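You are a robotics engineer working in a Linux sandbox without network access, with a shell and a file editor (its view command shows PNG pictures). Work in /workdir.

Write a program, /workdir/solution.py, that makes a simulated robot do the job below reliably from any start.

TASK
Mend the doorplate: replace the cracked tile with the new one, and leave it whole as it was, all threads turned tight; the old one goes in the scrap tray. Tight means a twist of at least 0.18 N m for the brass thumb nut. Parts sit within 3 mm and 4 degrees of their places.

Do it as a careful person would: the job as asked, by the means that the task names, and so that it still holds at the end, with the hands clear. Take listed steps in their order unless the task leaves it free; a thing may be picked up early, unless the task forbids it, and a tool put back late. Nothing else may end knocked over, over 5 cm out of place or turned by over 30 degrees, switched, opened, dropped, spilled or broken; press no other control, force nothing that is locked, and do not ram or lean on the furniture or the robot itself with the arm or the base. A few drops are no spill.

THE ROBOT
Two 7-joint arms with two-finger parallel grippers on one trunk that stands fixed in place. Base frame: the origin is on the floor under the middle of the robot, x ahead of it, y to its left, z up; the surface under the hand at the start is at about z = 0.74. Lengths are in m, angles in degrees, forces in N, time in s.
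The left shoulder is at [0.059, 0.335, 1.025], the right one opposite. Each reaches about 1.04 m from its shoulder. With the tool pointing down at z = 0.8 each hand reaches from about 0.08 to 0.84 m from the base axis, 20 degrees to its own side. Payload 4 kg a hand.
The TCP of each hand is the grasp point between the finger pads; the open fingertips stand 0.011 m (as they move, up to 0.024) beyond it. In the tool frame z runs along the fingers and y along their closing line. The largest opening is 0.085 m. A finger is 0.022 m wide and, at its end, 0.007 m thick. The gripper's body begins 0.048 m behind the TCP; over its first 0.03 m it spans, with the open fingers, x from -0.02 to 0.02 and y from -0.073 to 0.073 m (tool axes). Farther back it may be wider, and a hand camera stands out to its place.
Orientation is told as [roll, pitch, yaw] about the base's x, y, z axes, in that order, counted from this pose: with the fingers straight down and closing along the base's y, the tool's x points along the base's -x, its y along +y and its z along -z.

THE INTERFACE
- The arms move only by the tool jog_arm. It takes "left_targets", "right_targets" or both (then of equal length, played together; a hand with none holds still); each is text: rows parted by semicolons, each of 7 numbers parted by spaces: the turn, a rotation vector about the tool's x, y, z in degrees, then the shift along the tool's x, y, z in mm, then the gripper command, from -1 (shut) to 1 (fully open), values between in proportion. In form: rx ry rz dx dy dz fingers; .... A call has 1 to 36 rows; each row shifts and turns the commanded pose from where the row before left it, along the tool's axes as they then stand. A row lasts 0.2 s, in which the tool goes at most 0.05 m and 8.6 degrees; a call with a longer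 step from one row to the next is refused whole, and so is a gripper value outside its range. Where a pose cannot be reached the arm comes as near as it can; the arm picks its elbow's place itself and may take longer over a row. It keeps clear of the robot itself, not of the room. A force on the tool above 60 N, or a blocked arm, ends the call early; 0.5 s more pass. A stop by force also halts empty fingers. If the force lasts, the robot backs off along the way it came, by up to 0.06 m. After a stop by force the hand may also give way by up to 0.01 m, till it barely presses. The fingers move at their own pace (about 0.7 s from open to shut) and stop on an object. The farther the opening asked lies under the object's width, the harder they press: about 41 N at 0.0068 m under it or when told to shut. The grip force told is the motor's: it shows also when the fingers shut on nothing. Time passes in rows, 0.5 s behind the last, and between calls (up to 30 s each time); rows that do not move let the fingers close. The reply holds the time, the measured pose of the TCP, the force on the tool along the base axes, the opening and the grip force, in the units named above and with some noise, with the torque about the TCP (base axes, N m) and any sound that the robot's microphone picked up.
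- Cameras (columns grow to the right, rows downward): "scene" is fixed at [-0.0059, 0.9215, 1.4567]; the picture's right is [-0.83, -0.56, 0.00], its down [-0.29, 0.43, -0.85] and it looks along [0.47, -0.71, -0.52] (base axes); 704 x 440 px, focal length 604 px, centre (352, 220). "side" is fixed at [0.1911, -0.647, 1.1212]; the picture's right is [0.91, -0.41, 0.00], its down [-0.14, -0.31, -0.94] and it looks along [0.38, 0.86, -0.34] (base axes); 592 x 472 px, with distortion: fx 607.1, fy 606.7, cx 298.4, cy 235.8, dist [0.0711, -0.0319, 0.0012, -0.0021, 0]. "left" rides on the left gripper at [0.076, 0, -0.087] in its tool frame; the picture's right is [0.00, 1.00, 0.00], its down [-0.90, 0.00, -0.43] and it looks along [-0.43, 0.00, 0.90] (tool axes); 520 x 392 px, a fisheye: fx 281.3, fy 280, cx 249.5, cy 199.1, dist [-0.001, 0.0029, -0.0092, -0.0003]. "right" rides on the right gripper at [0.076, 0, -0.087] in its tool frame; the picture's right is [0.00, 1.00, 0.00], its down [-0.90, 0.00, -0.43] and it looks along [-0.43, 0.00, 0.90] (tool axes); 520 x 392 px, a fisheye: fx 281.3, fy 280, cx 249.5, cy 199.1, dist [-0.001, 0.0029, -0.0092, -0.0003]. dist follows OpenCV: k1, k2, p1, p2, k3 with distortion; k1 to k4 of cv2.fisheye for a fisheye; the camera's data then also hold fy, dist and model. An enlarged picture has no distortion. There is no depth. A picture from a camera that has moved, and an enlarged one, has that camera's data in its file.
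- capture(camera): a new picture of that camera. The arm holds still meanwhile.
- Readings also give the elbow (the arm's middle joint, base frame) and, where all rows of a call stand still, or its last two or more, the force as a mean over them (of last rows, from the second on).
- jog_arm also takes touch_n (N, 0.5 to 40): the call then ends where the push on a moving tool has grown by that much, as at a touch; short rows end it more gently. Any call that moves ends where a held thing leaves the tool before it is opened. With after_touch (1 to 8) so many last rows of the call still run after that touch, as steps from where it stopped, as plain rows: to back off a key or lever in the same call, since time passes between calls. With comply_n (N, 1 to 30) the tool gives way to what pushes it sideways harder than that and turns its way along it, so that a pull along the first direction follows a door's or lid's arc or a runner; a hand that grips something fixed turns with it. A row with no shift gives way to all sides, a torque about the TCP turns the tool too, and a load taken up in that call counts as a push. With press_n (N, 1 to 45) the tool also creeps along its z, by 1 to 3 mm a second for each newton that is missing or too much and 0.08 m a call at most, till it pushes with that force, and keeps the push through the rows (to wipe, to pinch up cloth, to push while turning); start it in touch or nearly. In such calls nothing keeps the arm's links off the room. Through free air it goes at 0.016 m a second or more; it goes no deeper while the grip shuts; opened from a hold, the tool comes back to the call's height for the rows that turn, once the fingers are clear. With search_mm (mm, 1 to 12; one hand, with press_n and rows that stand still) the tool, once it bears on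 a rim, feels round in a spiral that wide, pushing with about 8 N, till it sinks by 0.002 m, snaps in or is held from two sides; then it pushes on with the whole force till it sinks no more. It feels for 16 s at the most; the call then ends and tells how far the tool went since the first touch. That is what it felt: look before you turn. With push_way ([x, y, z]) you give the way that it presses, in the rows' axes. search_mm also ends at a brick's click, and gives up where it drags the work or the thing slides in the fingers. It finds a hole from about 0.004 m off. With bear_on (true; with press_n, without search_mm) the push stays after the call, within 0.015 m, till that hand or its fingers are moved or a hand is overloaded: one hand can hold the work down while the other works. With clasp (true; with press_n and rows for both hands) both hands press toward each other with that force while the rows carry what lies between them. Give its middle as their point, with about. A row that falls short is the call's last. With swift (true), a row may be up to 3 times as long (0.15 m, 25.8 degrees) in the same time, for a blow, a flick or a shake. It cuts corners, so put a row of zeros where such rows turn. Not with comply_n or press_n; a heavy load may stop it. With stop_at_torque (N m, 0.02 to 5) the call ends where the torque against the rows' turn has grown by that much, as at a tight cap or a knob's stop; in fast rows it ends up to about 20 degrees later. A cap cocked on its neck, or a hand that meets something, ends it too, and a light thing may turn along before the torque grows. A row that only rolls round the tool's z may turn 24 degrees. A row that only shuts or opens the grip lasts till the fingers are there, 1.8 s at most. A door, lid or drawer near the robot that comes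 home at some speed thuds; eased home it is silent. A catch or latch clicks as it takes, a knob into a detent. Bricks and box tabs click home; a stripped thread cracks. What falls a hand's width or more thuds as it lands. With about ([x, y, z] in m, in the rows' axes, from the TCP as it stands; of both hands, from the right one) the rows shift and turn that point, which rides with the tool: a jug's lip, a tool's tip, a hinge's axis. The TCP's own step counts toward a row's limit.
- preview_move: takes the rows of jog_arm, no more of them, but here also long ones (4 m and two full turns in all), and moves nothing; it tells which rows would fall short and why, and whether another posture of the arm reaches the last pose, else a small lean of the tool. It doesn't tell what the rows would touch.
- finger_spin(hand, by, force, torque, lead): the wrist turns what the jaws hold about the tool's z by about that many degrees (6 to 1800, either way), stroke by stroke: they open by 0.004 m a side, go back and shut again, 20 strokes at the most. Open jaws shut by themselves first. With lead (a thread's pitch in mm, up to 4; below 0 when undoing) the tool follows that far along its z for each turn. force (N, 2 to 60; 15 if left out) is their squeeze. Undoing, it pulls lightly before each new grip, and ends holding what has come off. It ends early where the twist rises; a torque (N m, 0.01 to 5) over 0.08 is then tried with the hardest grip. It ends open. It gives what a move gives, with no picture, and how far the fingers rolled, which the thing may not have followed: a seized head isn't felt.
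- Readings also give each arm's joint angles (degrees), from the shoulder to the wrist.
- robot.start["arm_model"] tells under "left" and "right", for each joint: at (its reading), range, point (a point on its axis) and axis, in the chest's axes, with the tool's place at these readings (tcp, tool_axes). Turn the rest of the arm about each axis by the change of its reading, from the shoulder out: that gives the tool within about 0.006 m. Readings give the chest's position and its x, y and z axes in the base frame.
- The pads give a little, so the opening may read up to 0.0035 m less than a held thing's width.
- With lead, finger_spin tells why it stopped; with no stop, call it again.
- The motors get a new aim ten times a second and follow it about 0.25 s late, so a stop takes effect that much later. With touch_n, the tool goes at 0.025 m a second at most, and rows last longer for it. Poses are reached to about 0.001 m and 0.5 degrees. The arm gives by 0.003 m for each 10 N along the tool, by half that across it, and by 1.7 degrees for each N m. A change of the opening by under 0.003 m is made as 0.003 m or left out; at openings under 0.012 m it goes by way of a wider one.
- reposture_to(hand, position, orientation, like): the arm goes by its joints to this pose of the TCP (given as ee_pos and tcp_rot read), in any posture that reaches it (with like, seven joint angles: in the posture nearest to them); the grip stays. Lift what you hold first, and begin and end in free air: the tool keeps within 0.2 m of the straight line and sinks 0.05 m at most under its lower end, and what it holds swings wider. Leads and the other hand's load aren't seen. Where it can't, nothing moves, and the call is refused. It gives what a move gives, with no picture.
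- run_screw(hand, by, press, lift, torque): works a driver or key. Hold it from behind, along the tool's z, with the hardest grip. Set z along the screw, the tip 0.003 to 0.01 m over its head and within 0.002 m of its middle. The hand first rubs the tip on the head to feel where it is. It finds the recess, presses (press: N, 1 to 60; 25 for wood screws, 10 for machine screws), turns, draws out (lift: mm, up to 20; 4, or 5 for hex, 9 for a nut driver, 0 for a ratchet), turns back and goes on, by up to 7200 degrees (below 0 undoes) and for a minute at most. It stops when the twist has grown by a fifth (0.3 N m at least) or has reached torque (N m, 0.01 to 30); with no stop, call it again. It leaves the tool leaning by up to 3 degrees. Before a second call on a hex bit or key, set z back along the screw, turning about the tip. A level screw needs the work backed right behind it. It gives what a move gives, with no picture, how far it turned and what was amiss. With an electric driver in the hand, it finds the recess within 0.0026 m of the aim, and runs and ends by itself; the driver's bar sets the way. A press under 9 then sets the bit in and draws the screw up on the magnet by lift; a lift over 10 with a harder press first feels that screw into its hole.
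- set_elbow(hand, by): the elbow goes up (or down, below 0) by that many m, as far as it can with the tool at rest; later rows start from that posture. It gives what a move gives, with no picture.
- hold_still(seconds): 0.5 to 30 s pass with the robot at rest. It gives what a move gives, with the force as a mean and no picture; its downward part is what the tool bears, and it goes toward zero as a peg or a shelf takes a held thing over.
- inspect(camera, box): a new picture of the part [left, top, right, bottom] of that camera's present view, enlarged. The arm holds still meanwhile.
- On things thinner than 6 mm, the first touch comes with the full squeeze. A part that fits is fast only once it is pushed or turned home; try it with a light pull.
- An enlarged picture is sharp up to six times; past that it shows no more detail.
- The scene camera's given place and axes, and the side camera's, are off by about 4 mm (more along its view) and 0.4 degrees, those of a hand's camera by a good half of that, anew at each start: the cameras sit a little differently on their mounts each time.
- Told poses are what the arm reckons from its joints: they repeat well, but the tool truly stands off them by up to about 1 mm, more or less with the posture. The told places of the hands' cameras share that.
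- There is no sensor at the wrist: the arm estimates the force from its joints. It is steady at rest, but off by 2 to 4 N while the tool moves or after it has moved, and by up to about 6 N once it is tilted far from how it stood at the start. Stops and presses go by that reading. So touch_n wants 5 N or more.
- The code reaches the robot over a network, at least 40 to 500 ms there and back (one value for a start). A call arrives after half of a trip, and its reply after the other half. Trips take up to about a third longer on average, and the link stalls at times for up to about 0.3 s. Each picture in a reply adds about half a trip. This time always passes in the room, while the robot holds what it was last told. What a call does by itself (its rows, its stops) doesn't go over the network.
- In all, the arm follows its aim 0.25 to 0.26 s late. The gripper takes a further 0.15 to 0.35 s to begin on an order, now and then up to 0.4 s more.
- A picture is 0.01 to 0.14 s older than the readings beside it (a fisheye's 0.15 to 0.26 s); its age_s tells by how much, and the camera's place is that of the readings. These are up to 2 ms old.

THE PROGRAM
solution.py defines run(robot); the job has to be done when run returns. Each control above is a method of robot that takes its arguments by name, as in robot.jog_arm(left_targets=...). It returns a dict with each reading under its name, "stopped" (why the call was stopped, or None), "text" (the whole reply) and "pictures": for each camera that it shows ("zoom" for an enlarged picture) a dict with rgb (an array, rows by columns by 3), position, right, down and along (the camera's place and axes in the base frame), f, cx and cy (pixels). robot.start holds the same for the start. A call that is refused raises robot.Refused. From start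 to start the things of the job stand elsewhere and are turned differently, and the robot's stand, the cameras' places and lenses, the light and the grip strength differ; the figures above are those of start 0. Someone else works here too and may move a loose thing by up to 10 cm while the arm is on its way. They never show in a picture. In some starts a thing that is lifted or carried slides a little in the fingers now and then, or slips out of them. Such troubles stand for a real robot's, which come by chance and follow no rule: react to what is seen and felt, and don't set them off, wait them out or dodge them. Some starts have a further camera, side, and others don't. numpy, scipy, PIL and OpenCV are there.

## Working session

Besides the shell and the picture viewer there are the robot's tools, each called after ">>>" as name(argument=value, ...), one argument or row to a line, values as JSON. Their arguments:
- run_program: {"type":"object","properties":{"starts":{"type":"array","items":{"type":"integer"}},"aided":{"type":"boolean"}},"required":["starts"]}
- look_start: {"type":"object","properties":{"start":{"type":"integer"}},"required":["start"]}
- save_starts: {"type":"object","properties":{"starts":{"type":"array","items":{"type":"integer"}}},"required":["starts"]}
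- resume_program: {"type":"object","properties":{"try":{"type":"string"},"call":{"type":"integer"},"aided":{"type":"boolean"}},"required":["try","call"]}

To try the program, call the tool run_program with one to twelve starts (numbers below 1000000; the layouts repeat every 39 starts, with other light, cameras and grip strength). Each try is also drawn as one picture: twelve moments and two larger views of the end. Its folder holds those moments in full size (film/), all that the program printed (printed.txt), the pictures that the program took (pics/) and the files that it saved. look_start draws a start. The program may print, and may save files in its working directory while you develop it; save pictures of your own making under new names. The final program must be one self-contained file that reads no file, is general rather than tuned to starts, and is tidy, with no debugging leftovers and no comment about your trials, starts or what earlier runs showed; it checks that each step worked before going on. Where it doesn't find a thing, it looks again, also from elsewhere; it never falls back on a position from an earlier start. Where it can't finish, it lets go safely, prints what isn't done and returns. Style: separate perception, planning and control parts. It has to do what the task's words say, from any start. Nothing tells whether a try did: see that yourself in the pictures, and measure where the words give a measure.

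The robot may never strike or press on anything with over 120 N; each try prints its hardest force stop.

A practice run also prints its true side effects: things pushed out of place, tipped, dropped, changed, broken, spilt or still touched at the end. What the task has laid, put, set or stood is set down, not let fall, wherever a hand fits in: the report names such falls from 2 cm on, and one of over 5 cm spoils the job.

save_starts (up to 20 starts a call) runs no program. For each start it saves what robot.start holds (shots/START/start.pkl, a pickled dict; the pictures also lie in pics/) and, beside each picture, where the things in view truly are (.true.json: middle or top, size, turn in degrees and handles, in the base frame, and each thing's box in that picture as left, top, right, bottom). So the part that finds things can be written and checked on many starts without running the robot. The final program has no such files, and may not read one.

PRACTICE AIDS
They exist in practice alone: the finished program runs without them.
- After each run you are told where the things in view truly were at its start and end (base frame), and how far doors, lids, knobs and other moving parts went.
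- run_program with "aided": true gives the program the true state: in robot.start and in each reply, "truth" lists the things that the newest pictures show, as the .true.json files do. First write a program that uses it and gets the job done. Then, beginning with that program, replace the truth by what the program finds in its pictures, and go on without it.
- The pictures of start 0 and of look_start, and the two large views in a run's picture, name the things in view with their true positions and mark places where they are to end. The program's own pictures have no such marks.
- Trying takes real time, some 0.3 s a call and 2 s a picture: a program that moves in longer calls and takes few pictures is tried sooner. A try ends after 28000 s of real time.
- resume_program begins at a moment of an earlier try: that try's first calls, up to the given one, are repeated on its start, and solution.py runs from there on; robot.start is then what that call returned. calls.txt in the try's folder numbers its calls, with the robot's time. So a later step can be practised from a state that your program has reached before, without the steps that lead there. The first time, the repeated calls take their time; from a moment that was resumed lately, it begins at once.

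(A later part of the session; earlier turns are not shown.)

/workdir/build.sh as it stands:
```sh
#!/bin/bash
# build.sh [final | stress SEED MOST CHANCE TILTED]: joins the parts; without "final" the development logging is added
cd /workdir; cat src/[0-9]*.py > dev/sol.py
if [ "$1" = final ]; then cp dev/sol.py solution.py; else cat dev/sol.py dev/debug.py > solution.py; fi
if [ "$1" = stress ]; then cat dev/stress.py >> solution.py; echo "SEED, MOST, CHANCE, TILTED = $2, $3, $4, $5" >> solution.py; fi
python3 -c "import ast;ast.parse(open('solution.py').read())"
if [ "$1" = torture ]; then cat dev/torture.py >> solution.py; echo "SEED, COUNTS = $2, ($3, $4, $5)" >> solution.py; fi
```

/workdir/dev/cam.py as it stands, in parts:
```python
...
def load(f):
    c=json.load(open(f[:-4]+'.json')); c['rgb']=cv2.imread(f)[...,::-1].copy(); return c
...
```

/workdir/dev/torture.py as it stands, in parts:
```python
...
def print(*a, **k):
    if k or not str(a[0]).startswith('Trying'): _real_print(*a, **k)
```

```bash
cd /workdir; grep -h "ELBOW\|BLOCKED\|WIGGLE\|SOUND\|REFUSED\|Traceback" runs/039_*/log.txt | cut -c1-160 | awk '{k=$3 $4} n[k]++<4'; grep -c "MEASURE FAILED" runs/039_*/log.txt | tr '\n' ' '; echo; for s in 102 109 110; do echo "--- $s"; grep -v "      fit\|      match\|  turn " runs/039_start$s/log.txt | sed 's/ t\[-0\.  0\.\]//; s/up\[ 0\.  0\. 10\.\]//; s/  */ /g' | cut -c1-150 | grep -B7 -A3 "met something\|row 1 (right" | head -24; done; grep -il "crack" runs/039_*/printed.txt; python3 - <<'E'
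import pickle
s=pickle.load(open('/workdir/shots/17/start.pkl','rb')); print([k for k in s if k not in('pictures',)])
E
```

```text
 694.1 c347   WIGGLE z813.1
   1.1 c1    ELBOW right hold_still [ 255.  -494.7 1359. ]
   3.2 c3    ELBOW right hold_still [ 255.  -494.7 1359. ]
   4.7 c5    ELBOW right hold_still [ 255.  -494.7 1359. ]
   6.2 c7    ELBOW right hold_still [ 255.  -494.7 1359. ]
 684.1 c338   WIGGLE z813.9
   1.1 c1    ELBOW left hold_still [ 287.   511.1 1329.9]
   2.9 c3    ELBOW left hold_still [ 287.   511.1 1329.9]
   4.2 c5    ELBOW left hold_still [ 287.   511.1 1329.9]
   5.6 c7    ELBOW left hold_still [ 287.   511.1 1329.9]
 335.5 c154 BLOCKED the right hand was stopped: stopped in row 1 (right hand): the held thing left the tool; the commanded pose is now the measured one ('j[-16 
runs/039_start100/log.txt:3 runs/039_start101/log.txt:9 runs/039_start102/log.txt:14 runs/039_start103/log.txt:4 runs/039_start104/log.txt:0 runs/039_start105/log.txt:4 runs/039_start106/log.txt:2 runs/039_start107/log.txt:3 runs/039_start108/log.txt:2 runs/039_start109/log.txt:2 runs/039_start110/log.txt:18 runs/039_start111/log.txt:3 
--- 102
 947.9 c473 feel right short 7.0 xy[ 0.1 -0.3] F[-1.3 0.6 2.6] w14.8 touch j[ 33 55 37 82 -37 55 25]
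 969.7 c487 see right thumb nut mid [ 613.1 -202.9 751.8] low 739.3 up[-1.8 9.8 0. ] foot y-79.7 t[ 0. -0.]
 969.7 c487 GRASP right thumb nut right steps 1 effort 0.0 awk 0.3 twist 95 w25 hand [ 609.4 -182.7 764.1] y100.3 t[-54.1 -9.8]
 983.2 c491 see right thumb nut mid [ 613. -203.2 752.2] low 739.7 up[-2. 9.8 0. ] foot y-78.3
 991.6 c496 feel right short 5.0 xy[-0.9 5.5] F[ 1.3 -0.6 2. ] w34.8 touch j[ 65 92 80 60 -31 79 -94]
1005.7 c503 rest right j[ 5 -5 6 121 0 64 1]
1023.6 c515 see right thumb nut mid [ 613.1 -202.7 751.8] low 739.3 up[-1.8 9.8 0. ] foot y-79.7
1023.6 c515 RECOVERED from: the fingers met something on their way down to the right thumb nut
1023.6 c515 GRASP right thumb nut right steps 2 effort 0.0 awk 0.0 twist 3 w15 hand [ 613.1 -202.7 768.8] y-169.7
1053.1 c530 see right thumb nut mid [ 612.9 -202.8 751.8] low 739.3 up[-1.9 9.8 0. ] foot y-79.2 t[-0. -0.]
1066.2 c532 feel right short 0.7 xy[ 0.5 -0.5] F[ 0.2 -0.5 3.3] w24.9 j[ 7 53 -11 79 11 50 -10]
--- 109
 540.6 c261 GRASP new tile right steps 0 effort 0.0 awk 2.1 twist 88 w50 hand [ 480.1 -399.2 772.2] y-101.1 t[ -3.2 -12. ]
 550.2 c264 rest left j[ -1 -4 0 121 0 64 1]
 555.1 c268 see new tile mid [ 482.3 -400.4 752. ] low 740.0 up[-2.1 0.6 9.8] foot y-102.4 t[ -3.4 -12.1]
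 561.2 c271 feel right short 6.9 xy[-1.4 0.6] F[-2. -1.9 -0.3] w60.1 touch j[ -9 34 0 123 11 10 76]
 564.5 c275 MEASURE FAILED new tile
 568.5 c278 MEASURE FAILED new tile
 572.7 c282 see new tile mid [ 441.2 -369.7 746.4] low 739.9 foot y-99.3
 572.7 c282 RECOVERED from: the fingers met something on their way down to the new tile
 572.7 c282 GRASP new tile right steps 0 effort 0.0 awk 1.0 twist 86 w50 hand [ 441.2 -369.7 767. ] y-99.3
 576.1 c285 see new tile mid [ 440.9 -369.9 746.4] low 739.9 foot y-99.3
 581.2 c287 feel right short -0.5 xy[ 0.3 -0.5] F[-1.8 0.2 -1.5] w60.1 j[-12 37 -7 119 10 25 77]
--- 110
 293.0 c132 MEASURE FAILED left thumb nut
 311.7 c143 MEASURE FAILED left thumb nut
 311.7 c143 see left thumb nut mid [428.3 -3.5 748.5] low 741.0 up[ 0. -0. -10.] foot y169.3
 311.7 c143 RECOVERED from: the left thumb nut slipped out of the fingers
 311.7 c143 GRASP left thumb nut right steps 2 effort 0.0 awk 0.1 twist 69 w25 hand [433.4 -18.2 765.8] y-70.7 t[51.9 18.1]
 323.4 c147 see left thumb nut mid [429.3 -4.7 748.5] low 741.0 up[ 0. -0. -10.] foot y169.3
 332.8 c152 feel right short 1.8 xy[ 1.8 -2.6] F[-0.7 0.2 3.4] w35.7 touch j[-15 67 -38 101 -31 36 131]
 334.2 c153 stopped: stopped in row 1 (right hand): the held thing left the tool; the commanded pose is now the measured one
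 335.5 c154 BLOCKED the right hand was stopped: stopped in row 1 (right hand): the held thing left the tool; the commanded pose is now the measured on
 346.8 c158 rest right j[ 2 -5 3 121 0 64 1]
 346.8 c158 RECOVERED from: the right hand was stopped: stopped in row 1 (right hand): the held thing left the tool; the commanded pose is now the mea
 346.8 c158 GRASP left thumb nut right steps 2 effort 0.0 awk 0.1 twist 69 w25 hand [415.3 2. 765.8] y154.3 t[-23.9 -49.5]
 355.9 c164 see left thumb nut mid [424.1 10.5 748.4] low 740.9 up[ 0. -0. -10.] foot y169.3
 355.9 c164 GRASP left thumb nut right steps 2 effort 0.0 awk 0.0 twist 56 w25 hand [408.9 13.4 765.8] y169.3 t[-10.2 -54. ]
['stopped', 'text', 'time_s', 'left_ee_pos', 'left_tcp_rot', 'left_ft_force', 'left_ft_torque', 'left_grip_width', 'left_gripper_force', 'left_joint angles', 'left_elbow', 'right_ee_pos', 'right_tcp_rot', 'right_ft_force', 'right_ft_torque', 'right_grip_width', 'right_gripper_force', 'right_joint angles', 'right_elbow', 'chest position', 'chest axes', 'arm_model']
```

View /workdir/runs/039_start110/film.png

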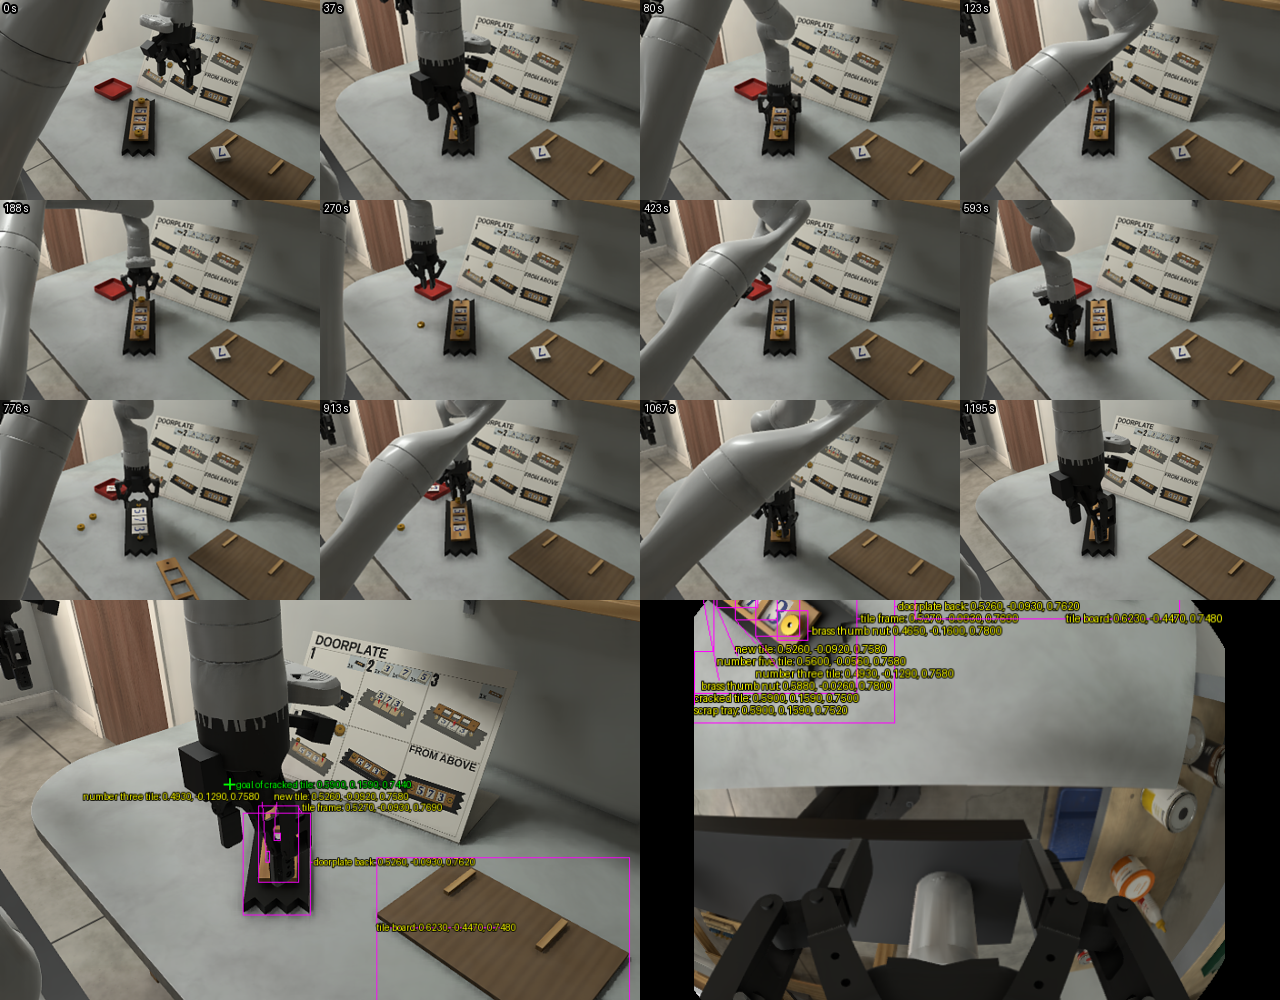

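>>> run_program(
  starts=[112,113,114,115,116,117,118,119,120,121,122,123],
)

```text
start 112: the program ran to its end; ended at 960 s after 537 calls; force stops 0; side effects: none; picture: runs/040_start112/film.png
truly, at the start (base frame, m): doorplate back middle [0.544, -0.112, 0.762], turned -108.0 degrees; new tile middle [0.525, -0.343, 0.754], turned 158.0 degrees; number five tile middle [0.559, -0.066, 0.758], turned -108.0 degrees; number three tile middle [0.528, -0.159, 0.758], turned -108.0 degrees; tile frame middle [0.544, -0.112, 0.769], turned -108.0 degrees; brass thumb nut middle [0.572, -0.026, 0.78], turned -108.0 degrees; brass thumb nut middle [0.515, -0.199, 0.78], turned -108.0 degrees; cracked tile middle [0.544, -0.112, 0.758], turned -108.0 degrees; scrap tray top [0.591, 0.173, 0.744], turned -82.0 degrees; scrap tray middle [0.591, 0.173, 0.752], turned -82.0 degrees; tile board middle [0.61, -0.46, 0.748], turned -97.0 degrees; doorplate leaflet middle [0.802, -0.068, 0.873], turned -84.0 degrees
truly, at the end (base frame, m): doorplate back middle [0.543, -0.112, 0.762], turned -108.0 degrees; new tile middle [0.544, -0.111, 0.758], turned -108.0 degrees; number five tile middle [0.559, -0.065, 0.758], turned -108.0 degrees; number three tile middle [0.528, -0.158, 0.758], turned -108.0 degrees; tile frame middle [0.544, -0.112, 0.769], turned -108.0 degrees; brass thumb nut middle [0.571, -0.025, 0.78], turned -156.0 degrees; brass thumb nut middle [0.514, -0.198, 0.78], turned -155.0 degrees; cracked tile middle [0.591, 0.172, 0.75], turned -105.0 degrees; scrap tray top [0.591, 0.173, 0.744], turned -82.0 degrees; scrap tray middle [0.591, 0.173, 0.752], turned -82.0 degrees; tile board middle [0.61, -0.46, 0.748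], turned -97.0 degrees
Trying again, because the tile frame slipped out of the fingers.
The left thumb nut is tightened with 0.33 N m.
The right thumb nut is tightened with 0.44 N m.
The doorplate is mended.
sim 960 s, real 1941 s, tucks 36

start 113: the program ran to its end; ended at 821 s after 433 calls; force stops 0; side effects: none; picture: runs/040_start113/film.png
truly, at the start (base frame, m): doorplate back middle [0.498, -0.064, 0.762], turned -115.0 degrees; new tile middle [0.473, -0.31, 0.754], turned -56.0 degrees; number five tile middle [0.519, -0.019, 0.758], turned -115.0 degrees; number three tile middle [0.477, -0.108, 0.758], turned -115.0 degrees; tile frame middle [0.498, -0.064, 0.769], turned -115.0 degrees; brass thumb nut middle [0.536, 0.019, 0.78], turned -115.0 degrees; brass thumb nut middle [0.46, -0.146, 0.78], turned -115.0 degrees; cracked tile middle [0.498, -0.064, 0.758], turned -115.0 degrees; scrap tray top [0.548, 0.186, 0.744], turned -97.0 degrees; scrap tray middle [0.548, 0.186, 0.752], turned -97.0 degrees; tile board middle [0.558, -0.413, 0.748], turned -91.0 degrees; doorplate leaflet middle [0.791, 0.008, 0.873], turned -88.0 degrees
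truly, at the end (base frame, m): doorplate back middle [0.497, -0.063, 0.762], turned -115.0 degrees; new tile middle [0.497, -0.062, 0.758], turned -115.0 degrees; number five tile middle [0.518, -0.018, 0.758], turned -115.0 degrees; number three tile middle [0.477, -0.107, 0.758], turned -115.0 degrees; tile frame middle [0.498, -0.063, 0.769], turned -115.0 degrees; brass thumb nut middle [0.536, 0.02, 0.78], turned -160.0 degrees; brass thumb nut middle [0.459, -0.145, 0.78], turned -160.0 degrees; cracked tile middle [0.548, 0.185, 0.75], turned -113.0 degrees; scrap tray top [0.548, 0.186, 0.744], turned -97.0 degrees; tile board middle [0.558, -0.413, 0.748], turned -91.0 degrees; scrap tray middle [0.548, 0.186, 0.752], turned -97.0 degrees
The left thumb nut is tightened with 0.29 N m.
The right thumb nut is tightened with 0.31 N m.
The doorplate is mended.
sim 821 s, real 1627 s, tucks 1

start 114: the program ran to its end; ended at 863 s after 430 calls; force stops 0; side effects: none; picture: runs/040_start114/film.png
truly, at the start (base frame, m): doorplate back middle [0.483, -0.078, 0.762], turned -85.0 degrees; new tile middle [0.506, -0.31, 0.754], turned 42.0 degrees; number five tile middle [0.479, -0.029, 0.758], turned -85.0 degrees; number three tile middle [0.488, -0.127, 0.758], turned -85.0 degrees; tile frame middle [0.483, -0.078, 0.769], turned -85.0 degrees; brass thumb nut middle [0.475, 0.013, 0.78], turned -85.0 degrees; brass thumb nut middle [0.492, -0.169, 0.78], turned -85.0 degrees; cracked tile middle [0.483, -0.078, 0.758], turned -85.0 degrees; scrap tray top [0.534, 0.178, 0.744], turned -91.0 degrees; scrap tray middle [0.534, 0.178, 0.752], turned -91.0 degrees; tile board middle [0.574, -0.403, 0.748], turned -93.0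 degrees; doorplate leaflet middle [0.742, -0.015, 0.873], turned -89.0 degrees
truly, at the end (base frame, m): doorplate back middle [0.482, -0.077, 0.762], turned -85.0 degrees; new tile middle [0.482, -0.077, 0.758], turned -85.0 degrees; number five tile middle [0.478, -0.028, 0.758], turned -85.0 degrees; number three tile middle [0.487, -0.126, 0.758], turned -84.0 degrees; tile frame middle [0.482, -0.077, 0.769], turned -85.0 degrees; brass thumb nut middle [0.474, 0.013, 0.78], turned -133.0 degrees; brass thumb nut middle [0.49, -0.168, 0.78], turned -87.0 degrees; cracked tile middle [0.535, 0.178, 0.75], turned -83.0 degrees; scrap tray top [0.534, 0.178, 0.744], turned -91.0 degrees; scrap tray middle [0.534, 0.178, 0.752], turned -91.0 degrees; tile board middle [0.574, -0.403, 0.748], turned -93.0 degrees
The left thumb nut is tightened with 0.36 N m.
The right thumb nut is tightened with 0.34 N m.
The doorplate is mended.
sim 863 s, real 1662 s, tucks 1

start 115: the program ran to its end; ended at 1029 s after 437 calls; force stops 0; side effects: none; picture: runs/040_start115/film.png
truly, at the start (base frame, m): doorplate back middle [0.466, 0.048, 0.762], turned -129.0 degrees; new tile middle [0.531, -0.202, 0.754], turned -66.0 degrees; number five tile middle [0.497, 0.086, 0.758], turned -129.0 degrees; number three tile middle [0.436, 0.01, 0.758], turned -129.0 degrees; tile frame middle [0.466, 0.048, 0.769], turned -129.0 degrees; brass thumb nut middle [0.523, 0.119, 0.78], turned -129.0 degrees; brass thumb nut middle [0.41, -0.023, 0.78], turned -129.0 degrees; cracked tile middle [0.466, 0.048, 0.758], turned -129.0 degrees; scrap tray top [0.556, 0.306, 0.744], turned -80.0 degrees; tile board middle [0.576, -0.319, 0.748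], turned -83.0 degrees; scrap tray middle [0.556, 0.306, 0.752], turned -80.0 degrees; doorplate leaflet middle [0.777, 0.086, 0.873], turned -101.0 degrees
truly, at the end (base frame, m): doorplate back middle [0.468, 0.049, 0.762], turned -129.0 degrees; new tile middle [0.468, 0.05, 0.758], turned -129.0 degrees; number five tile middle [0.499, 0.087, 0.758], turned -129.0 degrees; number three tile middle [0.437, 0.011, 0.758], turned -129.0 degrees; tile frame middle [0.467, 0.049, 0.769], turned -129.0 degrees; brass thumb nut middle [0.525, 0.12, 0.78], turned 136.0 degrees; brass thumb nut middle [0.411, -0.022, 0.78], turned -176.0 degrees; cracked tile middle [0.557, 0.306, 0.75], turned -127.0 degrees; scrap tray top [0.556, 0.306, 0.744], turned -80.0 degrees; scrap tray middle [0.556, 0.306, 0.752], turned -80.0 degrees; tile board middle [0.576, -0.319, 0.748], turned -83.0 degrees; green plaque middle [0.12, -0.7, 0.957], turned 180.0 degrees
The left thumb nut is tightened with 0.35 N m.
The right thumb nut is tightened with 0.42 N m.
The doorplate is mended.
sim 1029 s, real 1885 s, tucks 0

start 116: the program ran to its end; ended at 846 s after 435 calls; force stops 0; side effects: none; picture: runs/040_start116/film.png
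truly, at the start (base frame, m): doorplate back middle [0.527, -0.037, 0.762], turned -53.0 degrees; new tile middle [0.574, -0.295, 0.753], turned 177.0 degrees; number five tile middle [0.498, 0.002, 0.758], turned -53.0 degrees; number three tile middle [0.556, -0.077, 0.758], turned -53.0 degrees; tile frame middle [0.527, -0.037, 0.769], turned -53.0 degrees; brass thumb nut middle [0.473, 0.036, 0.78], turned -53.0 degrees; brass thumb nut middle [0.581, -0.11, 0.78], turned -53.0 degrees; cracked tile middle [0.527, -0.037, 0.758], turned -53.0 degrees; scrap tray top [0.656, 0.258, 0.744], turned -101.0 degrees; tile board middle [0.673, -0.347, 0.748], turned -90.0 degrees; scrap tray middle [0.656, 0.258, 0.752], turned -101.0 degrees
truly, at the end (base frame, m): doorplate back middle [0.527, -0.037, 0.762], turned -53.0 degrees; new tile middle [0.527, -0.037, 0.758], turned -53.0 degrees; number five tile middle [0.497, 0.003, 0.758], turned -53.0 degrees; number three tile middle [0.557, -0.076, 0.758], turned -53.0 degrees; tile frame middle [0.527, -0.037, 0.769], turned -53.0 degrees; brass thumb nut middle [0.472, 0.035, 0.78], turned -54.0 degrees; brass thumb nut middle [0.582, -0.11, 0.78], turned 129.0 degrees; cracked tile middle [0.657, 0.257, 0.75], turned -50.0 degrees; scrap tray top [0.656, 0.258, 0.744], turned -101.0 degrees; green plaque middle [0.221, -0.75, 0.957], turned -180.0 degrees; scrap tray middle [0.656, 0.258, 0.752], turned -101.0 degrees; tile board middle [0.673, -0.347, 0.748], turned -90.0 degrees
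The left thumb nut is tightened with 0.30 N m.
The right thumb nut is tightened with 0.32 N m.
The doorplate is mended.
sim 846 s, real 1711 s, tucks 0

start 117: the program ran to its end; ended at 884 s after 452 calls; force stops 0; side effects: none; picture: runs/040_start117/film.png
truly, at the start (base frame, m): doorplate back middle [0.53, 0.012, 0.762], turned -91.0 degrees; new tile middle [0.482, -0.213, 0.752], turned -20.0 degrees; number five tile middle [0.53, 0.061, 0.758], turned -91.0 degrees; number three tile middle [0.529, -0.037, 0.758], turned -91.0 degrees; tile frame middle [0.53, 0.012, 0.769], turned -91.0 degrees; brass thumb nut middle [0.531, 0.103, 0.78], turned -91.0 degrees; brass thumb nut middle [0.528, -0.079, 0.78], turned -91.0 degrees; cracked tile middle [0.53, 0.012, 0.758], turned -91.0 degrees; scrap tray top [0.561, 0.283, 0.744], turned -79.0 degrees; tile board middle [0.584, -0.306, 0.748], turned -93.0 degrees; scrap tray middle [0.561, 0.283, 0.752], turned -79.0 degrees; doorplate leaflet middle [0.794, 0.101, 0.873], turned -86.0 degrees
truly, at the end (base frame, m): doorplate back middle [0.53, 0.013, 0.762], turned -91.0 degrees; new tile middle [0.529, 0.012, 0.758], turned -91.0 degrees; number five tile middle [0.531, 0.062, 0.758], turned -91.0 degrees; number three tile middle [0.529, -0.036, 0.758], turned -91.0 degrees; tile frame middle [0.53, 0.013, 0.769], turned -91.0 degrees; brass thumb nut middle [0.532, 0.104, 0.78], turned -139.0 degrees; brass thumb nut middle [0.529, -0.078, 0.78], turned -139.0 degrees; cracked tile middle [0.562, 0.28, 0.75], turned -88.0 degrees; scrap tray top [0.561, 0.283, 0.744], turned -79.0 degrees; scrap tray middle [0.561, 0.283, 0.752], turned -79.0 degrees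; tile board middle [0.584, -0.306, 0.748], turned -93.0 degrees; green plaque middle [0.12, -0.7, 0.957], turned 180.0 degrees
Trying again, because the fingers did not get hold of the right thumb nut.
The left thumb nut is tightened with 0.25 N m.
The right thumb nut is tightened with 0.41 N m.
The doorplate is mended.
sim 884 s, real 1721 s, tucks 0

start 118: the program ran to its end; ended at 1053 s after 542 calls; force stops 0; side effects: none; picture: runs/040_start118/film.png
truly, at the start (base frame, m): doorplate back middle [0.711, -0.111, 0.762], turned -27.0 degrees; new tile middle [0.934, -0.142, 0.754], turned 155.0 degrees; number five tile middle [0.668, -0.089, 0.758], turned -27.0 degrees; number three tile middle [0.755, -0.134, 0.758], turned -27.0 degrees; tile frame middle [0.711, -0.111, 0.769], turned -27.0 degrees; brass thumb nut middle [0.63, -0.07, 0.78], turned -27.0 degrees; brass thumb nut middle [0.792, -0.153, 0.78], turned -27.0 degrees; cracked tile middle [0.711, -0.111, 0.758], turned -27.0 degrees; scrap tray top [0.601, 0.183, 0.744], turned -45.0 degrees; scrap tray middle [0.601, 0.183, 0.752], turned -45.0 degrees; doorplate leaflet middle [0.893, 0.196, 0.873], turned -55.0 degrees
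truly, at the end (base frame, m): doorplate back middle [0.713, -0.111, 0.762], turned -27.0 degrees; new tile middle [0.713, -0.112, 0.758], turned -27.0 degrees; number five tile middle [0.669, -0.088, 0.758], turned -27.0 degrees; number three tile middle [0.756, -0.133, 0.758], turned -27.0 degrees; tile frame middle [0.712, -0.111, 0.769], turned -27.0 degrees; brass thumb nut middle [0.632, -0.069, 0.78], turned 112.0 degrees; brass thumb nut middle [0.794, -0.152, 0.78], turned -164.0 degrees; cracked tile middle [0.603, 0.181, 0.75], turned -25.0 degrees; scrap tray top [0.601, 0.183, 0.744], turned -45.0 degrees; scrap tray middle [0.601, 0.183, 0.752], turned -45.0 degrees
Trying again, because the new tile slipped out of the fingers.
Trying again, because the left thumb nut slipped out of the fingers.
The left thumb nut is tightened with 0.34 N m.
The right thumb nut is tightened with 0.32 N m.
The doorplate is mended.
sim 1053 s, real 2004 s, tucks 1

start 119: the program ran to its end; ended at 1026 s after 444 calls; force stops 0; side effects: none; picture: runs/040_start119/film.png
truly, at the start (base frame, m): doorplate back middle [0.441, -0.076, 0.762], turned -70.0 degrees; new tile middle [0.5, -0.349, 0.754], turned -153.0 degrees; number five tile middle [0.424, -0.03, 0.758], turned -70.0 degrees; number three tile middle [0.458, -0.122, 0.758], turned -70.0 degrees; tile frame middle [0.441, -0.076, 0.769], turned -70.0 degrees; brass thumb nut middle [0.41, 0.01, 0.78], turned -70.0 degrees; brass thumb nut middle [0.472, -0.161, 0.78], turned -70.0 degrees; cracked tile middle [0.441, -0.076, 0.758], turned -70.0 degrees; scrap tray top [0.534, 0.208, 0.744], turned -80.0 degrees; tile board middle [0.573, -0.397, 0.748], turned -90.0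 degrees; scrap tray middle [0.534, 0.208, 0.752], turned -80.0 degrees; doorplate leaflet middle [0.761, -0.003, 0.873], turned -98.0 degrees
truly, at the end (base frame, m): doorplate back middle [0.439, -0.076, 0.762], turned -70.0 degrees; new tile middle [0.439, -0.075, 0.758], turned -70.0 degrees; number five tile middle [0.422, -0.029, 0.758], turned -70.0 degrees; number three tile middle [0.456, -0.122, 0.758], turned -70.0 degrees; tile frame middle [0.44, -0.075, 0.769], turned -70.0 degrees; brass thumb nut middle [0.409, 0.01, 0.78], turned -117.0 degrees; brass thumb nut middle [0.47, -0.161, 0.78], turned -74.0 degrees; cracked tile middle [0.534, 0.206, 0.75], turned -68.0 degrees; scrap tray top [0.534, 0.208, 0.744], turned -80.0 degrees; scrap tray middle [0.534, 0.208, 0.752], turned -80.0 degrees; tile board middle [0.573, -0.397, 0.748], turned -90.0 degrees
The left thumb nut is tightened with 0.34 N m.
The right thumb nut is tightened with 0.43 N m.
The doorplate is mended.
sim 1026 s, real 1954 s, tucks 1

start 120: the program ran to its end; ended at 1125 s after 580 calls; force stops 0; side effects: none; picture: runs/040_start120/film.png
truly, at the start (base frame, m): doorplate back middle [0.382, -0.074, 0.762], turned -93.0 degrees; new tile middle [0.519, -0.264, 0.753], turned -25.0 degrees; number five tile middle [0.385, -0.025, 0.758], turned -93.0 degrees; number three tile middle [0.38, -0.123, 0.758], turned -93.0 degrees; tile frame middle [0.382, -0.074, 0.769], turned -93.0 degrees; brass thumb nut middle [0.387, 0.017, 0.78], turned -93.0 degrees; brass thumb nut middle [0.378, -0.165, 0.78], turned -93.0 degrees; cracked tile middle [0.382, -0.074, 0.758], turned -93.0 degrees; scrap tray top [0.535, 0.197, 0.744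], turned -74.0 degrees; scrap tray middle [0.535, 0.197, 0.752], turned -74.0 degrees; tile board middle [0.499, -0.408, 0.748], turned -97.0 degrees; doorplate leaflet middle [0.785, -0.032, 0.873], turned -84.0 degrees
truly, at the end (base frame, m): doorplate back middle [0.383, -0.074, 0.762], turned -93.0 degrees; new tile middle [0.382, -0.074, 0.758], turned -93.0 degrees; number five tile middle [0.385, -0.025, 0.758], turned -93.0 degrees; number three tile middle [0.381, -0.123, 0.758], turned -93.0 degrees; tile frame middle [0.382, -0.075, 0.769], turned -93.0 degrees; brass thumb nut middle [0.387, 0.017, 0.78], turned -114.0 degrees; brass thumb nut middle [0.378, -0.165, 0.78], turned -95.0 degrees; cracked tile middle [0.537, 0.195, 0.75], turned -89.0 degrees; scrap tray top [0.535, 0.197, 0.744], turned -74.0 degrees; tile board middle [0.499, -0.408, 0.748], turned -97.0 degrees; scrap tray middle [0.535, 0.197, 0.752], turned -74.0 degrees
Trying again, because the left thumb nut slipped out of the fingers.
Trying again, because the tile frame slipped out of the fingers.
The left thumb nut is tightened with 0.37 N m.
The right thumb nut is tightened with 0.44 N m.
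The doorplate is mended.
sim 1125 s, real 2071 s, tucks 1

start 121: the program ran to its end; ended at 985 s after 515 calls; force stops 0; side effects: none; picture: runs/040_start121/film.png
truly, at the start (base frame, m): doorplate back middle [0.574, -0.12, 0.762], turned -95.0 degrees; new tile middle [0.559, -0.381, 0.754], turned -39.0 degrees; number five tile middle [0.579, -0.071, 0.758], turned -95.0 degrees; number three tile middle [0.57, -0.169, 0.758], turned -95.0 degrees; tile frame middle [0.574, -0.12, 0.769], turned -95.0 degrees; brass thumb nut middle [0.582, -0.03, 0.78], turned -95.0 degrees; brass thumb nut middle [0.566, -0.211, 0.78], turned -95.0 degrees; cracked tile middle [0.574, -0.12, 0.758], turned -95.0 degrees; scrap tray top [0.598, 0.166, 0.744], turned -96.0 degrees; scrap tray middle [0.598, 0.166, 0.752], turned -96.0 degrees
truly, at the end (base frame, m): doorplate back middle [0.574, -0.12, 0.762], turned -95.0 degrees; new tile middle [0.574, -0.12, 0.758], turned -95.0 degrees; number five tile middle [0.578, -0.071, 0.758], turned -95.0 degrees; number three tile middle [0.57, -0.169, 0.758], turned -94.0 degrees; tile frame middle [0.574, -0.12, 0.769], turned -95.0 degrees; brass thumb nut middle [0.581, -0.029, 0.78], turned -141.0 degrees; brass thumb nut middle [0.567, -0.21, 0.78], turned -95.0 degrees; cracked tile middle [0.598, 0.166, 0.75], turned -92.0 degrees; scrap tray top [0.598, 0.166, 0.744], turned -96.0 degrees; scrap tray middle [0.598, 0.166, 0.752], turned -96.0 degrees; tile board middle [0.633, -0.454, 0.748], turned -91.0 degrees
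The left thumb nut is tightened with 0.30 N m.
The right thumb nut is tightened with 0.30 N m.
The doorplate is mended.
sim 985 s, real 1941 s, tucks 38

start 122: the program ran to its end; ended at 1025 s after 495 calls; force stops 0; side effects: none; picture: runs/040_start122/film.png
truly, at the start (base frame, m): doorplate back middle [0.548, -0.117, 0.762], turned -114.0 degrees; new tile middle [0.538, -0.378, 0.752], turned -77.0 degrees; number five tile middle [0.567, -0.072, 0.758], turned -114.0 degrees; number three tile middle [0.528, -0.162, 0.758], turned -114.0 degrees; tile frame middle [0.548, -0.117, 0.769], turned -114.0 degrees; brass thumb nut middle [0.584, -0.034, 0.78], turned -114.0 degrees; brass thumb nut middle [0.511, -0.2, 0.78], turned -114.0 degrees; cracked tile middle [0.548, -0.117, 0.758], turned -114.0 degrees; scrap tray top [0.595, 0.159, 0.744], turned -86.0 degrees; scrap tray middle [0.595, 0.159, 0.752], turned -86.0 degrees; tile board middle [0.631, -0.463, 0.748], turned -99.0 degrees; doorplate leaflet middle [0.776, -0.076, 0.873], turned -88.0 degrees
truly, at the end (base frame, m): doorplate back middle [0.548, -0.117, 0.762], turned -114.0 degrees; new tile middle [0.549, -0.116, 0.758], turned -113.0 degrees; number five tile middle [0.569, -0.071, 0.758], turned -114.0 degrees; number three tile middle [0.529, -0.161, 0.758], turned -113.0 degrees; tile frame middle [0.548, -0.117, 0.769], turned -113.0 degrees; brass thumb nut middle [0.585, -0.033, 0.78], turned -161.0 degrees; brass thumb nut middle [0.512, -0.2, 0.78], turned -161.0 degrees; cracked tile middle [0.596, 0.156, 0.75], turned -111.0 degrees; scrap tray top [0.596, 0.159, 0.744], turned -86.0 degrees; scrap tray middle [0.596, 0.159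, 0.752], turned -86.0 degrees; tile board middle [0.631, -0.463, 0.748], turned -99.0 degrees
Trying again, because the tile frame slipped out of the fingers.
The left thumb nut is tightened with 0.41 N m.
The right thumb nut is tightened with 0.36 N m.
The doorplate is mended.
sim 1025 s, real 2068 s, tucks 36

start 123: the program ran to its end; ended at 1001 s after 458 calls; force stops 0; side effects: none; picture: runs/040_start123/film.png
truly, at the start (base frame, m): doorplate back middle [0.451, -0.029, 0.762], turned -120.0 degrees; new tile middle [0.55, -0.299, 0.754], turned 174.0 degrees; number five tile middle [0.475, 0.013, 0.758], turned -120.0 degrees; number three tile middle [0.426, -0.072, 0.758], turned -120.0 degrees; tile frame middle [0.451, -0.029, 0.769], turned -120.0 degrees; brass thumb nut middle [0.496, 0.05, 0.78], turned -120.0 degrees; brass thumb nut middle [0.405, -0.108, 0.78], turned -120.0 degrees; cracked tile middle [0.451, -0.029, 0.758], turned -120.0 degrees; scrap tray top [0.564, 0.251, 0.744], turned -97.0 degrees; scrap tray middle [0.564, 0.251, 0.752], turned -97.0 degrees; doorplate leaflet middle [0.759, 0.05, 0.873], turned -96.0 degrees; tile board middle [0.548, -0.352, 0.748], turned -87.0 degrees
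truly, at the end (base frame, m): doorplate back middle [0.45, -0.03, 0.762], turned -119.0 degrees; new tile middle [0.45, -0.029, 0.758], turned -119.0 degrees; number five tile middle [0.474, 0.014, 0.758], turned -119.0 degrees; number three tile middle [0.426, -0.071, 0.758], turned -119.0 degrees; tile frame middle [0.45, -0.029, 0.769], turned -120.0 degrees; brass thumb nut middle [0.495, 0.05, 0.78], turned 148.0 degrees; brass thumb nut middle [0.406, -0.109, 0.78], turned -167.0 degrees; cracked tile middle [0.564, 0.248, 0.75], turned -116.0 degrees; scrap tray top [0.564, 0.251, 0.744], turned -97.0 degrees; tile board middle [0.548, -0.352, 0.748], turned -87.0 degrees; scrap tray middle [0.564, 0.251, 0.752], turned -97.0 degrees
Trying again, because the left thumb nut slipped out of the fingers.
The left thumb nut is tightened with 0.35 N m.
The right thumb nut is tightened with 0.34 N m.
The doorplate is mended.
sim 1001 s, real 1896 s, tucks 0
```

```bash
cd /workdir; cp solution.py /tmp/dev_solution.py; grep -h -B5 "TIGHTEN 0.25" runs/040_start117/log.txt | cut -c1-120; echo; grep -h "TIGHTEN" runs/039_*/log.txt runs/040_*/log.txt | awk '{printf "%s/%s ", $4,$6}'; echo; grep -h "shut left thumb" runs/040_start117/log.txt | head -1; grep -h "WIGGLE\|SOUND\|REFUSED\|Traceback\|BLOCKED" runs/040_*/log.txt | cut -c1-150; grep -v "      fit\|      match\|  turn " runs/040_start117/log.txt | grep -B6 -A2 "did not get" | sed 's/ t\[-0\.  0\.\]//; s/up\[ 0\.  0\. 10\.\]//; s/  */ /g' | cut -c1-140
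```

```text
 819.7 c400   turn -10 yaw -122 w23.9 z802.3 F[ 1.  -1.3  6.1] T0.00 j7 34
 820.7 c401   turn -10 yaw -132 w23.9 z802.2 F[1.4 0.7 7.2] T0.12 j7 25
 821.6 c402   turn -10 yaw -142 w23.9 z802.0 F[ 1.5 -1.   7.4] T0.15 j7 16
 822.6 c403   turn -10 yaw -152 w23.9 z802.0 F[ 1.7 -1.   6.3] T0.27 j7 7
 823.6 c404   turn -10 yaw -162 w24.4 z801.9 F[1.4 0.1 4.5] T0.13 j7 -2
 825.2 c405   TIGHTEN 0.25 opened T-0.12

0.36/T-0.02 0.37/T0.14 0.37/T0.08 0.47/T0.14 0.00/T-0.01 0.30/T0.02 0.27/T-0.01 0.36/T-0.07 0.40/T0.04 0.35/T0.17 0.45/T0.10 0.39/T-0.05 0.43/T-0.05 0.32/T-0.08 0.35/T-0.10 0.42/T0.01 0.44/T0.08 0.31/T-0.27 0.36/T0.04 0.35/T-0.04 0.39/T-0.06 0.36/T0.23 0.37/T0.14 0.28/T-0.02 0.36/T-0.06 0.33/T0.15 0.44/T0.09 0.29/T-0.07 0.31/T-0.03 0.36/T-0.04 0.34/T-0.03 0.35/T0.12 0.42/T0.16 0.30/T0.20 0.32/T0.08 0.25/T-0.12 0.41/T-0.02 0.34/T-0.01 0.32/T0.12 0.34/T0.15 0.00/T0.28 0.43/T0.06 0.37/T0.18 0.44/T0.21 0.30/T-0.02 0.30/T-0.05 0.41/T-0.11 0.36/T-0.09 0.35/T0.11 0.34/T0.20 
 192.9 c74   shut left thumb nut w23.9 f44 [531.  103.  811.5] y-83.6 t[-0.1 -0.2]
 515.4 c268   WIGGLE z813.1
 737.9 c367   WIGGLE z813.3
 636.1 c307 GRASP right thumb nut right steps 0 effort 0.0 awk 0.0 twist 17 w25 hand [434.1 -73.3 769.5] y-127.9
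 640.9 c310 see right thumb nut mid [433.2 -73.6 747. ] low 739.5 foot y-82.9
 645.6 c312 feel right short -1.1 xy[ 0.4 -0.6] F[0.3 0.5 0.6] w35.1 j[ 53 44 29 106 -33 38 48]
 649.6 c317 MEASURE FAILED right thumb nut
 655.0 c320 MEASURE FAILED right thumb nut
 670.7 c333 see right thumb nut mid [384.4 -57.9 748.3] low 740.8 foot y-82.9
 670.7 c333 RECOVERED from: the fingers did not get hold of the right thumb nut
 670.7 c333 GRASP right thumb nut right steps 0 effort 0.0 awk 0.0 twist 12 w25 hand [384.4 -57.9 770.8] y-127.9
 680.6 c336 see right thumb nut mid [384.9 -58.3 748.1] low 740.6 foot y-82.9
```

```bash
cd /workdir; cat > solution.py <<'E'
import numpy as np
def run(robot):
    def angle():
        t = robot.capture(camera='scene')['truth']
        t = t['things'] if isinstance(t, dict) else t
        nut = max((x for x in t if 'nut' in x['name']), key=lambda x: x['centre'][1])
        return nut['yaw'] - [x for x in t if 'back' in x['name']][0]['yaw']
    g = 2 * 0.017 / 0.085 - 1; o = 2 * 0.035 / 0.085 - 1
    def go(*rows): return robot.jog_arm(right_targets=';'.join('0 0 %f 0 0 %f %f' % (-a, -up, f) for a, up, f in rows))
    print('left at', angle())
    go((0, 5.5, o)); go((13, 0, o), (13, 0, o)); r = go((0, 0, g)); go((0, -5.5, g)); print('w', r['right_grip_width'])
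    for k in range(6):
        r = go((2.5, 0, g), (2.5, 0, g)); print('undo', angle(), 'T%.2f' % r['right_ft_torque'][2], end='; ')
    print()
    for k in range(22):
        r = go((-1, 0, g), (-1, 0, g)); print('%d:%.2f/%.1f' % (angle(), r['right_ft_torque'][2], r['right_grip_width'] * 1000), end=' ')
    r = go((0, 0, o)); print('opened', angle(), r['right_ft_torque'][2])
E
```

```text
(no output)
```

>>> resume_program(
  try="040_start117",
  call=405,
  aided=true,
)

```text
start 117: the program ran to its end; ended at 863 s after 63 calls; force stops 0; side effects: none; picture: runs/041_start117/film.png
truly, at the start (base frame, m): doorplate back middle [0.53, 0.012, 0.762], turned -91.0 degrees; new tile middle [0.482, -0.213, 0.752], turned -20.0 degrees; number five tile middle [0.53, 0.061, 0.758], turned -91.0 degrees; number three tile middle [0.529, -0.037, 0.758], turned -91.0 degrees; tile frame middle [0.53, 0.012, 0.769], turned -91.0 degrees; brass thumb nut middle [0.531, 0.103, 0.78], turned -91.0 degrees; brass thumb nut middle [0.528, -0.079, 0.78], turned -91.0 degrees; cracked tile middle [0.53, 0.012, 0.758], turned -91.0 degrees; scrap tray top [0.561, 0.283, 0.744], turned -79.0 degrees; tile board middle [0.584, -0.306, 0.748], turned -93.0 degrees; scrap tray middle [0.561, 0.283, 0.752], turned -79.0 degrees; doorplate leaflet middle [0.794, 0.101, 0.873], turned -86.0 degrees
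truly, at the end (base frame, m): doorplate back middle [0.521, 0.012, 0.762], turned -93.0 degrees; new tile middle [0.52, 0.011, 0.758], turned -93.0 degrees; number five tile middle [0.523, 0.061, 0.758], turned -93.0 degrees; number three tile middle [0.519, -0.037, 0.758], turned -93.0 degrees; tile frame middle [0.521, 0.012, 0.769], turned -93.0 degrees; brass thumb nut middle [0.526, 0.103, 0.78], turned -151.0 degrees; brass thumb nut middle [0.517, -0.079, 0.781], turned -85.0 degrees; cracked tile middle [0.562, 0.28, 0.75], turned -88.0 degrees; scrap tray top [0.561, 0.283, 0.744], turned -79.0 degrees; scrap tray middle [0.561, 0.283, 0.752], turned -79.0 degrees; doorplate leaflet middle [0.794, 0.101, 0.873], turned -86.0 degrees; tile board middle [0.584, -0.306, 0.748], turned -93.0 degrees
left at -48.0
w 0.026
undo -48.0 T-0.14; undo -48.0 T-0.17; undo -48.0 T0.06; undo -48.0 T-0.05; undo -46.0 T-0.32; undo -42.0 T-0.26; 
-42:0.14/23.9 -43:0.17/23.9 -44:0.19/23.9 -46:0.26/23.9 -47:0.31/24.4 -49:0.40/24.4 -51:0.51/24.4 -51:0.33/24.4 -53:0.48/24.4 -54:0.38/24.4 -56:0.35/24.7 -55:0.49/24.7 -56:0.48/24.7 -56:0.44/25.2 -57:0.46/25.2 -56:0.47/25.2 -57:0.45/25.5 -57:0.33/25.5 -58:0.25/25.5 -58:0.35/25.5 -58:0.32/26.0 -58:0.22/26.0 opened -58.0 -0.05
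```

```bash
cd /workdir; grep -h -B4 "TIGHTEN 0.32" runs/040_start116/log.txt | cut -c1-120; sed -i "s/nut = max(/nut = min(/; s/go((13, 0, o), (13, 0, o))/go((3, 0, o))/; s/range(22)/range(18)/" solution.py
```

```text
 807.8 c406   turn -10 yaw -139 w23.9 z803.1 F[-3.2 -1.1  8.2] T0.14 j7 54
 808.7 c407   turn -10 yaw -149 w23.9 z803.1 F[-3.3 -1.6  7.6] T0.20 j7 44
 809.7 c408   turn -10 yaw -159 w23.9 z802.9 F[-3.6 -2.2  8.5] T0.15 j7 36
 810.8 c409   turn -10 yaw -169 w24.7 z802.3 F[-2.3 -1.1  8.2] T0.40 j7 27
 812.4 c410   TIGHTEN 0.32 opened T0.08
```

>>> resume_program(
  try="040_start116",
  call=410,
  aided=true,
)

```text
start 116: the program ran to its end; ended at 845 s after 55 calls; force stops 0; side effects: none; picture: runs/042_start116/film.png
truly, at the start (base frame, m): doorplate back middle [0.527, -0.037, 0.762], turned -53.0 degrees; new tile middle [0.574, -0.295, 0.753], turned 177.0 degrees; number five tile middle [0.498, 0.002, 0.758], turned -53.0 degrees; number three tile middle [0.556, -0.077, 0.758], turned -53.0 degrees; tile frame middle [0.527, -0.037, 0.769], turned -53.0 degrees; brass thumb nut middle [0.473, 0.036, 0.78], turned -53.0 degrees; brass thumb nut middle [0.581, -0.11, 0.78], turned -53.0 degrees; cracked tile middle [0.527, -0.037, 0.758], turned -53.0 degrees; scrap tray top [0.656, 0.258, 0.744], turned -101.0 degrees; tile board middle [0.673, -0.347, 0.748], turned -90.0 degrees; scrap tray middle [0.656, 0.258, 0.752], turned -101.0 degrees
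truly, at the end (base frame, m): doorplate back middle [0.525, -0.037, 0.762], turned -51.0 degrees; new tile middle [0.526, -0.037, 0.758], turned -51.0 degrees; number five tile middle [0.494, 0.002, 0.758], turned -51.0 degrees; number three tile middle [0.556, -0.075, 0.758], turned -51.0 degrees; tile frame middle [0.525, -0.037, 0.769], turned -51.0 degrees; brass thumb nut middle [0.468, 0.034, 0.78], turned -52.0 degrees; brass thumb nut middle [0.583, -0.108, 0.78], turned 130.0 degrees; cracked tile middle [0.657, 0.257, 0.75], turned -50.0 degrees; scrap tray top [0.656, 0.258, 0.744], turned -101.0 degrees; tile board middle [0.673, -0.347, 0.748], turned -90.0 degrees; doorplate leaflet middle [0.885, 0.06, 0.873], turned -82.0 degrees; scrap tray middle [0.656, 0.258, 0.752], turned -101.0 degrees
left at 182.0
w 0.0243
undo 182.0 T-0.08; undo 186.0 T-0.03; undo 191.0 T0.18; undo 196.0 T0.00; undo 201.0 T-0.16; undo 206.0 T-0.07; 
205:-0.01/23.9 204:-0.01/23.9 202:0.04/23.9 200:0.25/23.9 198:-0.04/23.9 197:0.06/23.9 195:0.19/23.9 193:0.22/23.9 191:0.27/23.9 190:0.40/23.9 188:0.49/23.9 186:0.34/24.3 185:0.33/24.3 183:0.37/24.3 182:0.35/24.3 182:0.37/24.7 181:0.36/24.7 181:0.29/25.1 opened 181.0 0.07
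```

```bash
cd /workdir; ./build.sh final; python3 - <<'E'
import ast,re,collections
src=open('solution.py').read(); t=ast.parse(src)
words=collections.Counter(re.findall(r'[A-Za-z_]\w*',src))
names=set()
for n in ast.walk(t):
    if isinstance(n,(ast.FunctionDef,ast.ClassDef)): names.add(n.name)
    elif isinstance(n,ast.Name) and isinstance(n.ctx,ast.Store): names.add(n.id)
    elif isinstance(n,ast.alias): names.add(n.asname or n.name)
    elif isinstance(n,ast.Attribute) and isinstance(n.ctx,ast.Store): names.add(n.attr)
print('used once:',[n for n in names if words[n]<2])
for f in ast.walk(t):
    if isinstance(f,ast.FunctionDef):
        st={n.id for n in ast.walk(f) if isinstance(n,ast.Name) and isinstance(n.ctx,ast.Store)}|{a.arg for a in f.args.args}
        ld={n.id for n in ast.walk(f) if isinstance(n,ast.Name) and isinstance(n.ctx,ast.Load)}
        if st-ld-{'_','self'}: print(f.name,st-ld-{'_','self'})
print(len(src.split('\n')),max(map(len,src.split('\n'))))
E
grep -n -i "open(\|truth\|debug\|pickle\|trial\|todo\|start [0-9]\|imwrite" solution.py; grep -n "print(" solution.py; rm -rf src_043; cp -r src src_043; cp solution.py final_043.py
```

```text
used once: []
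1940 120
1516:        print(f'Trying again, because {trouble}.')
1665:            print(f'Trying again, because {trouble}.')
1903:        print(f'The {nut.name} is tightened with {twist:.2f} N m.')
1936:        print('The doorplate is mended.')
1938:        print(f'Stopped because {trouble}. Not done: ' + ', '.join(name for name, _ in steps) + '.')
```

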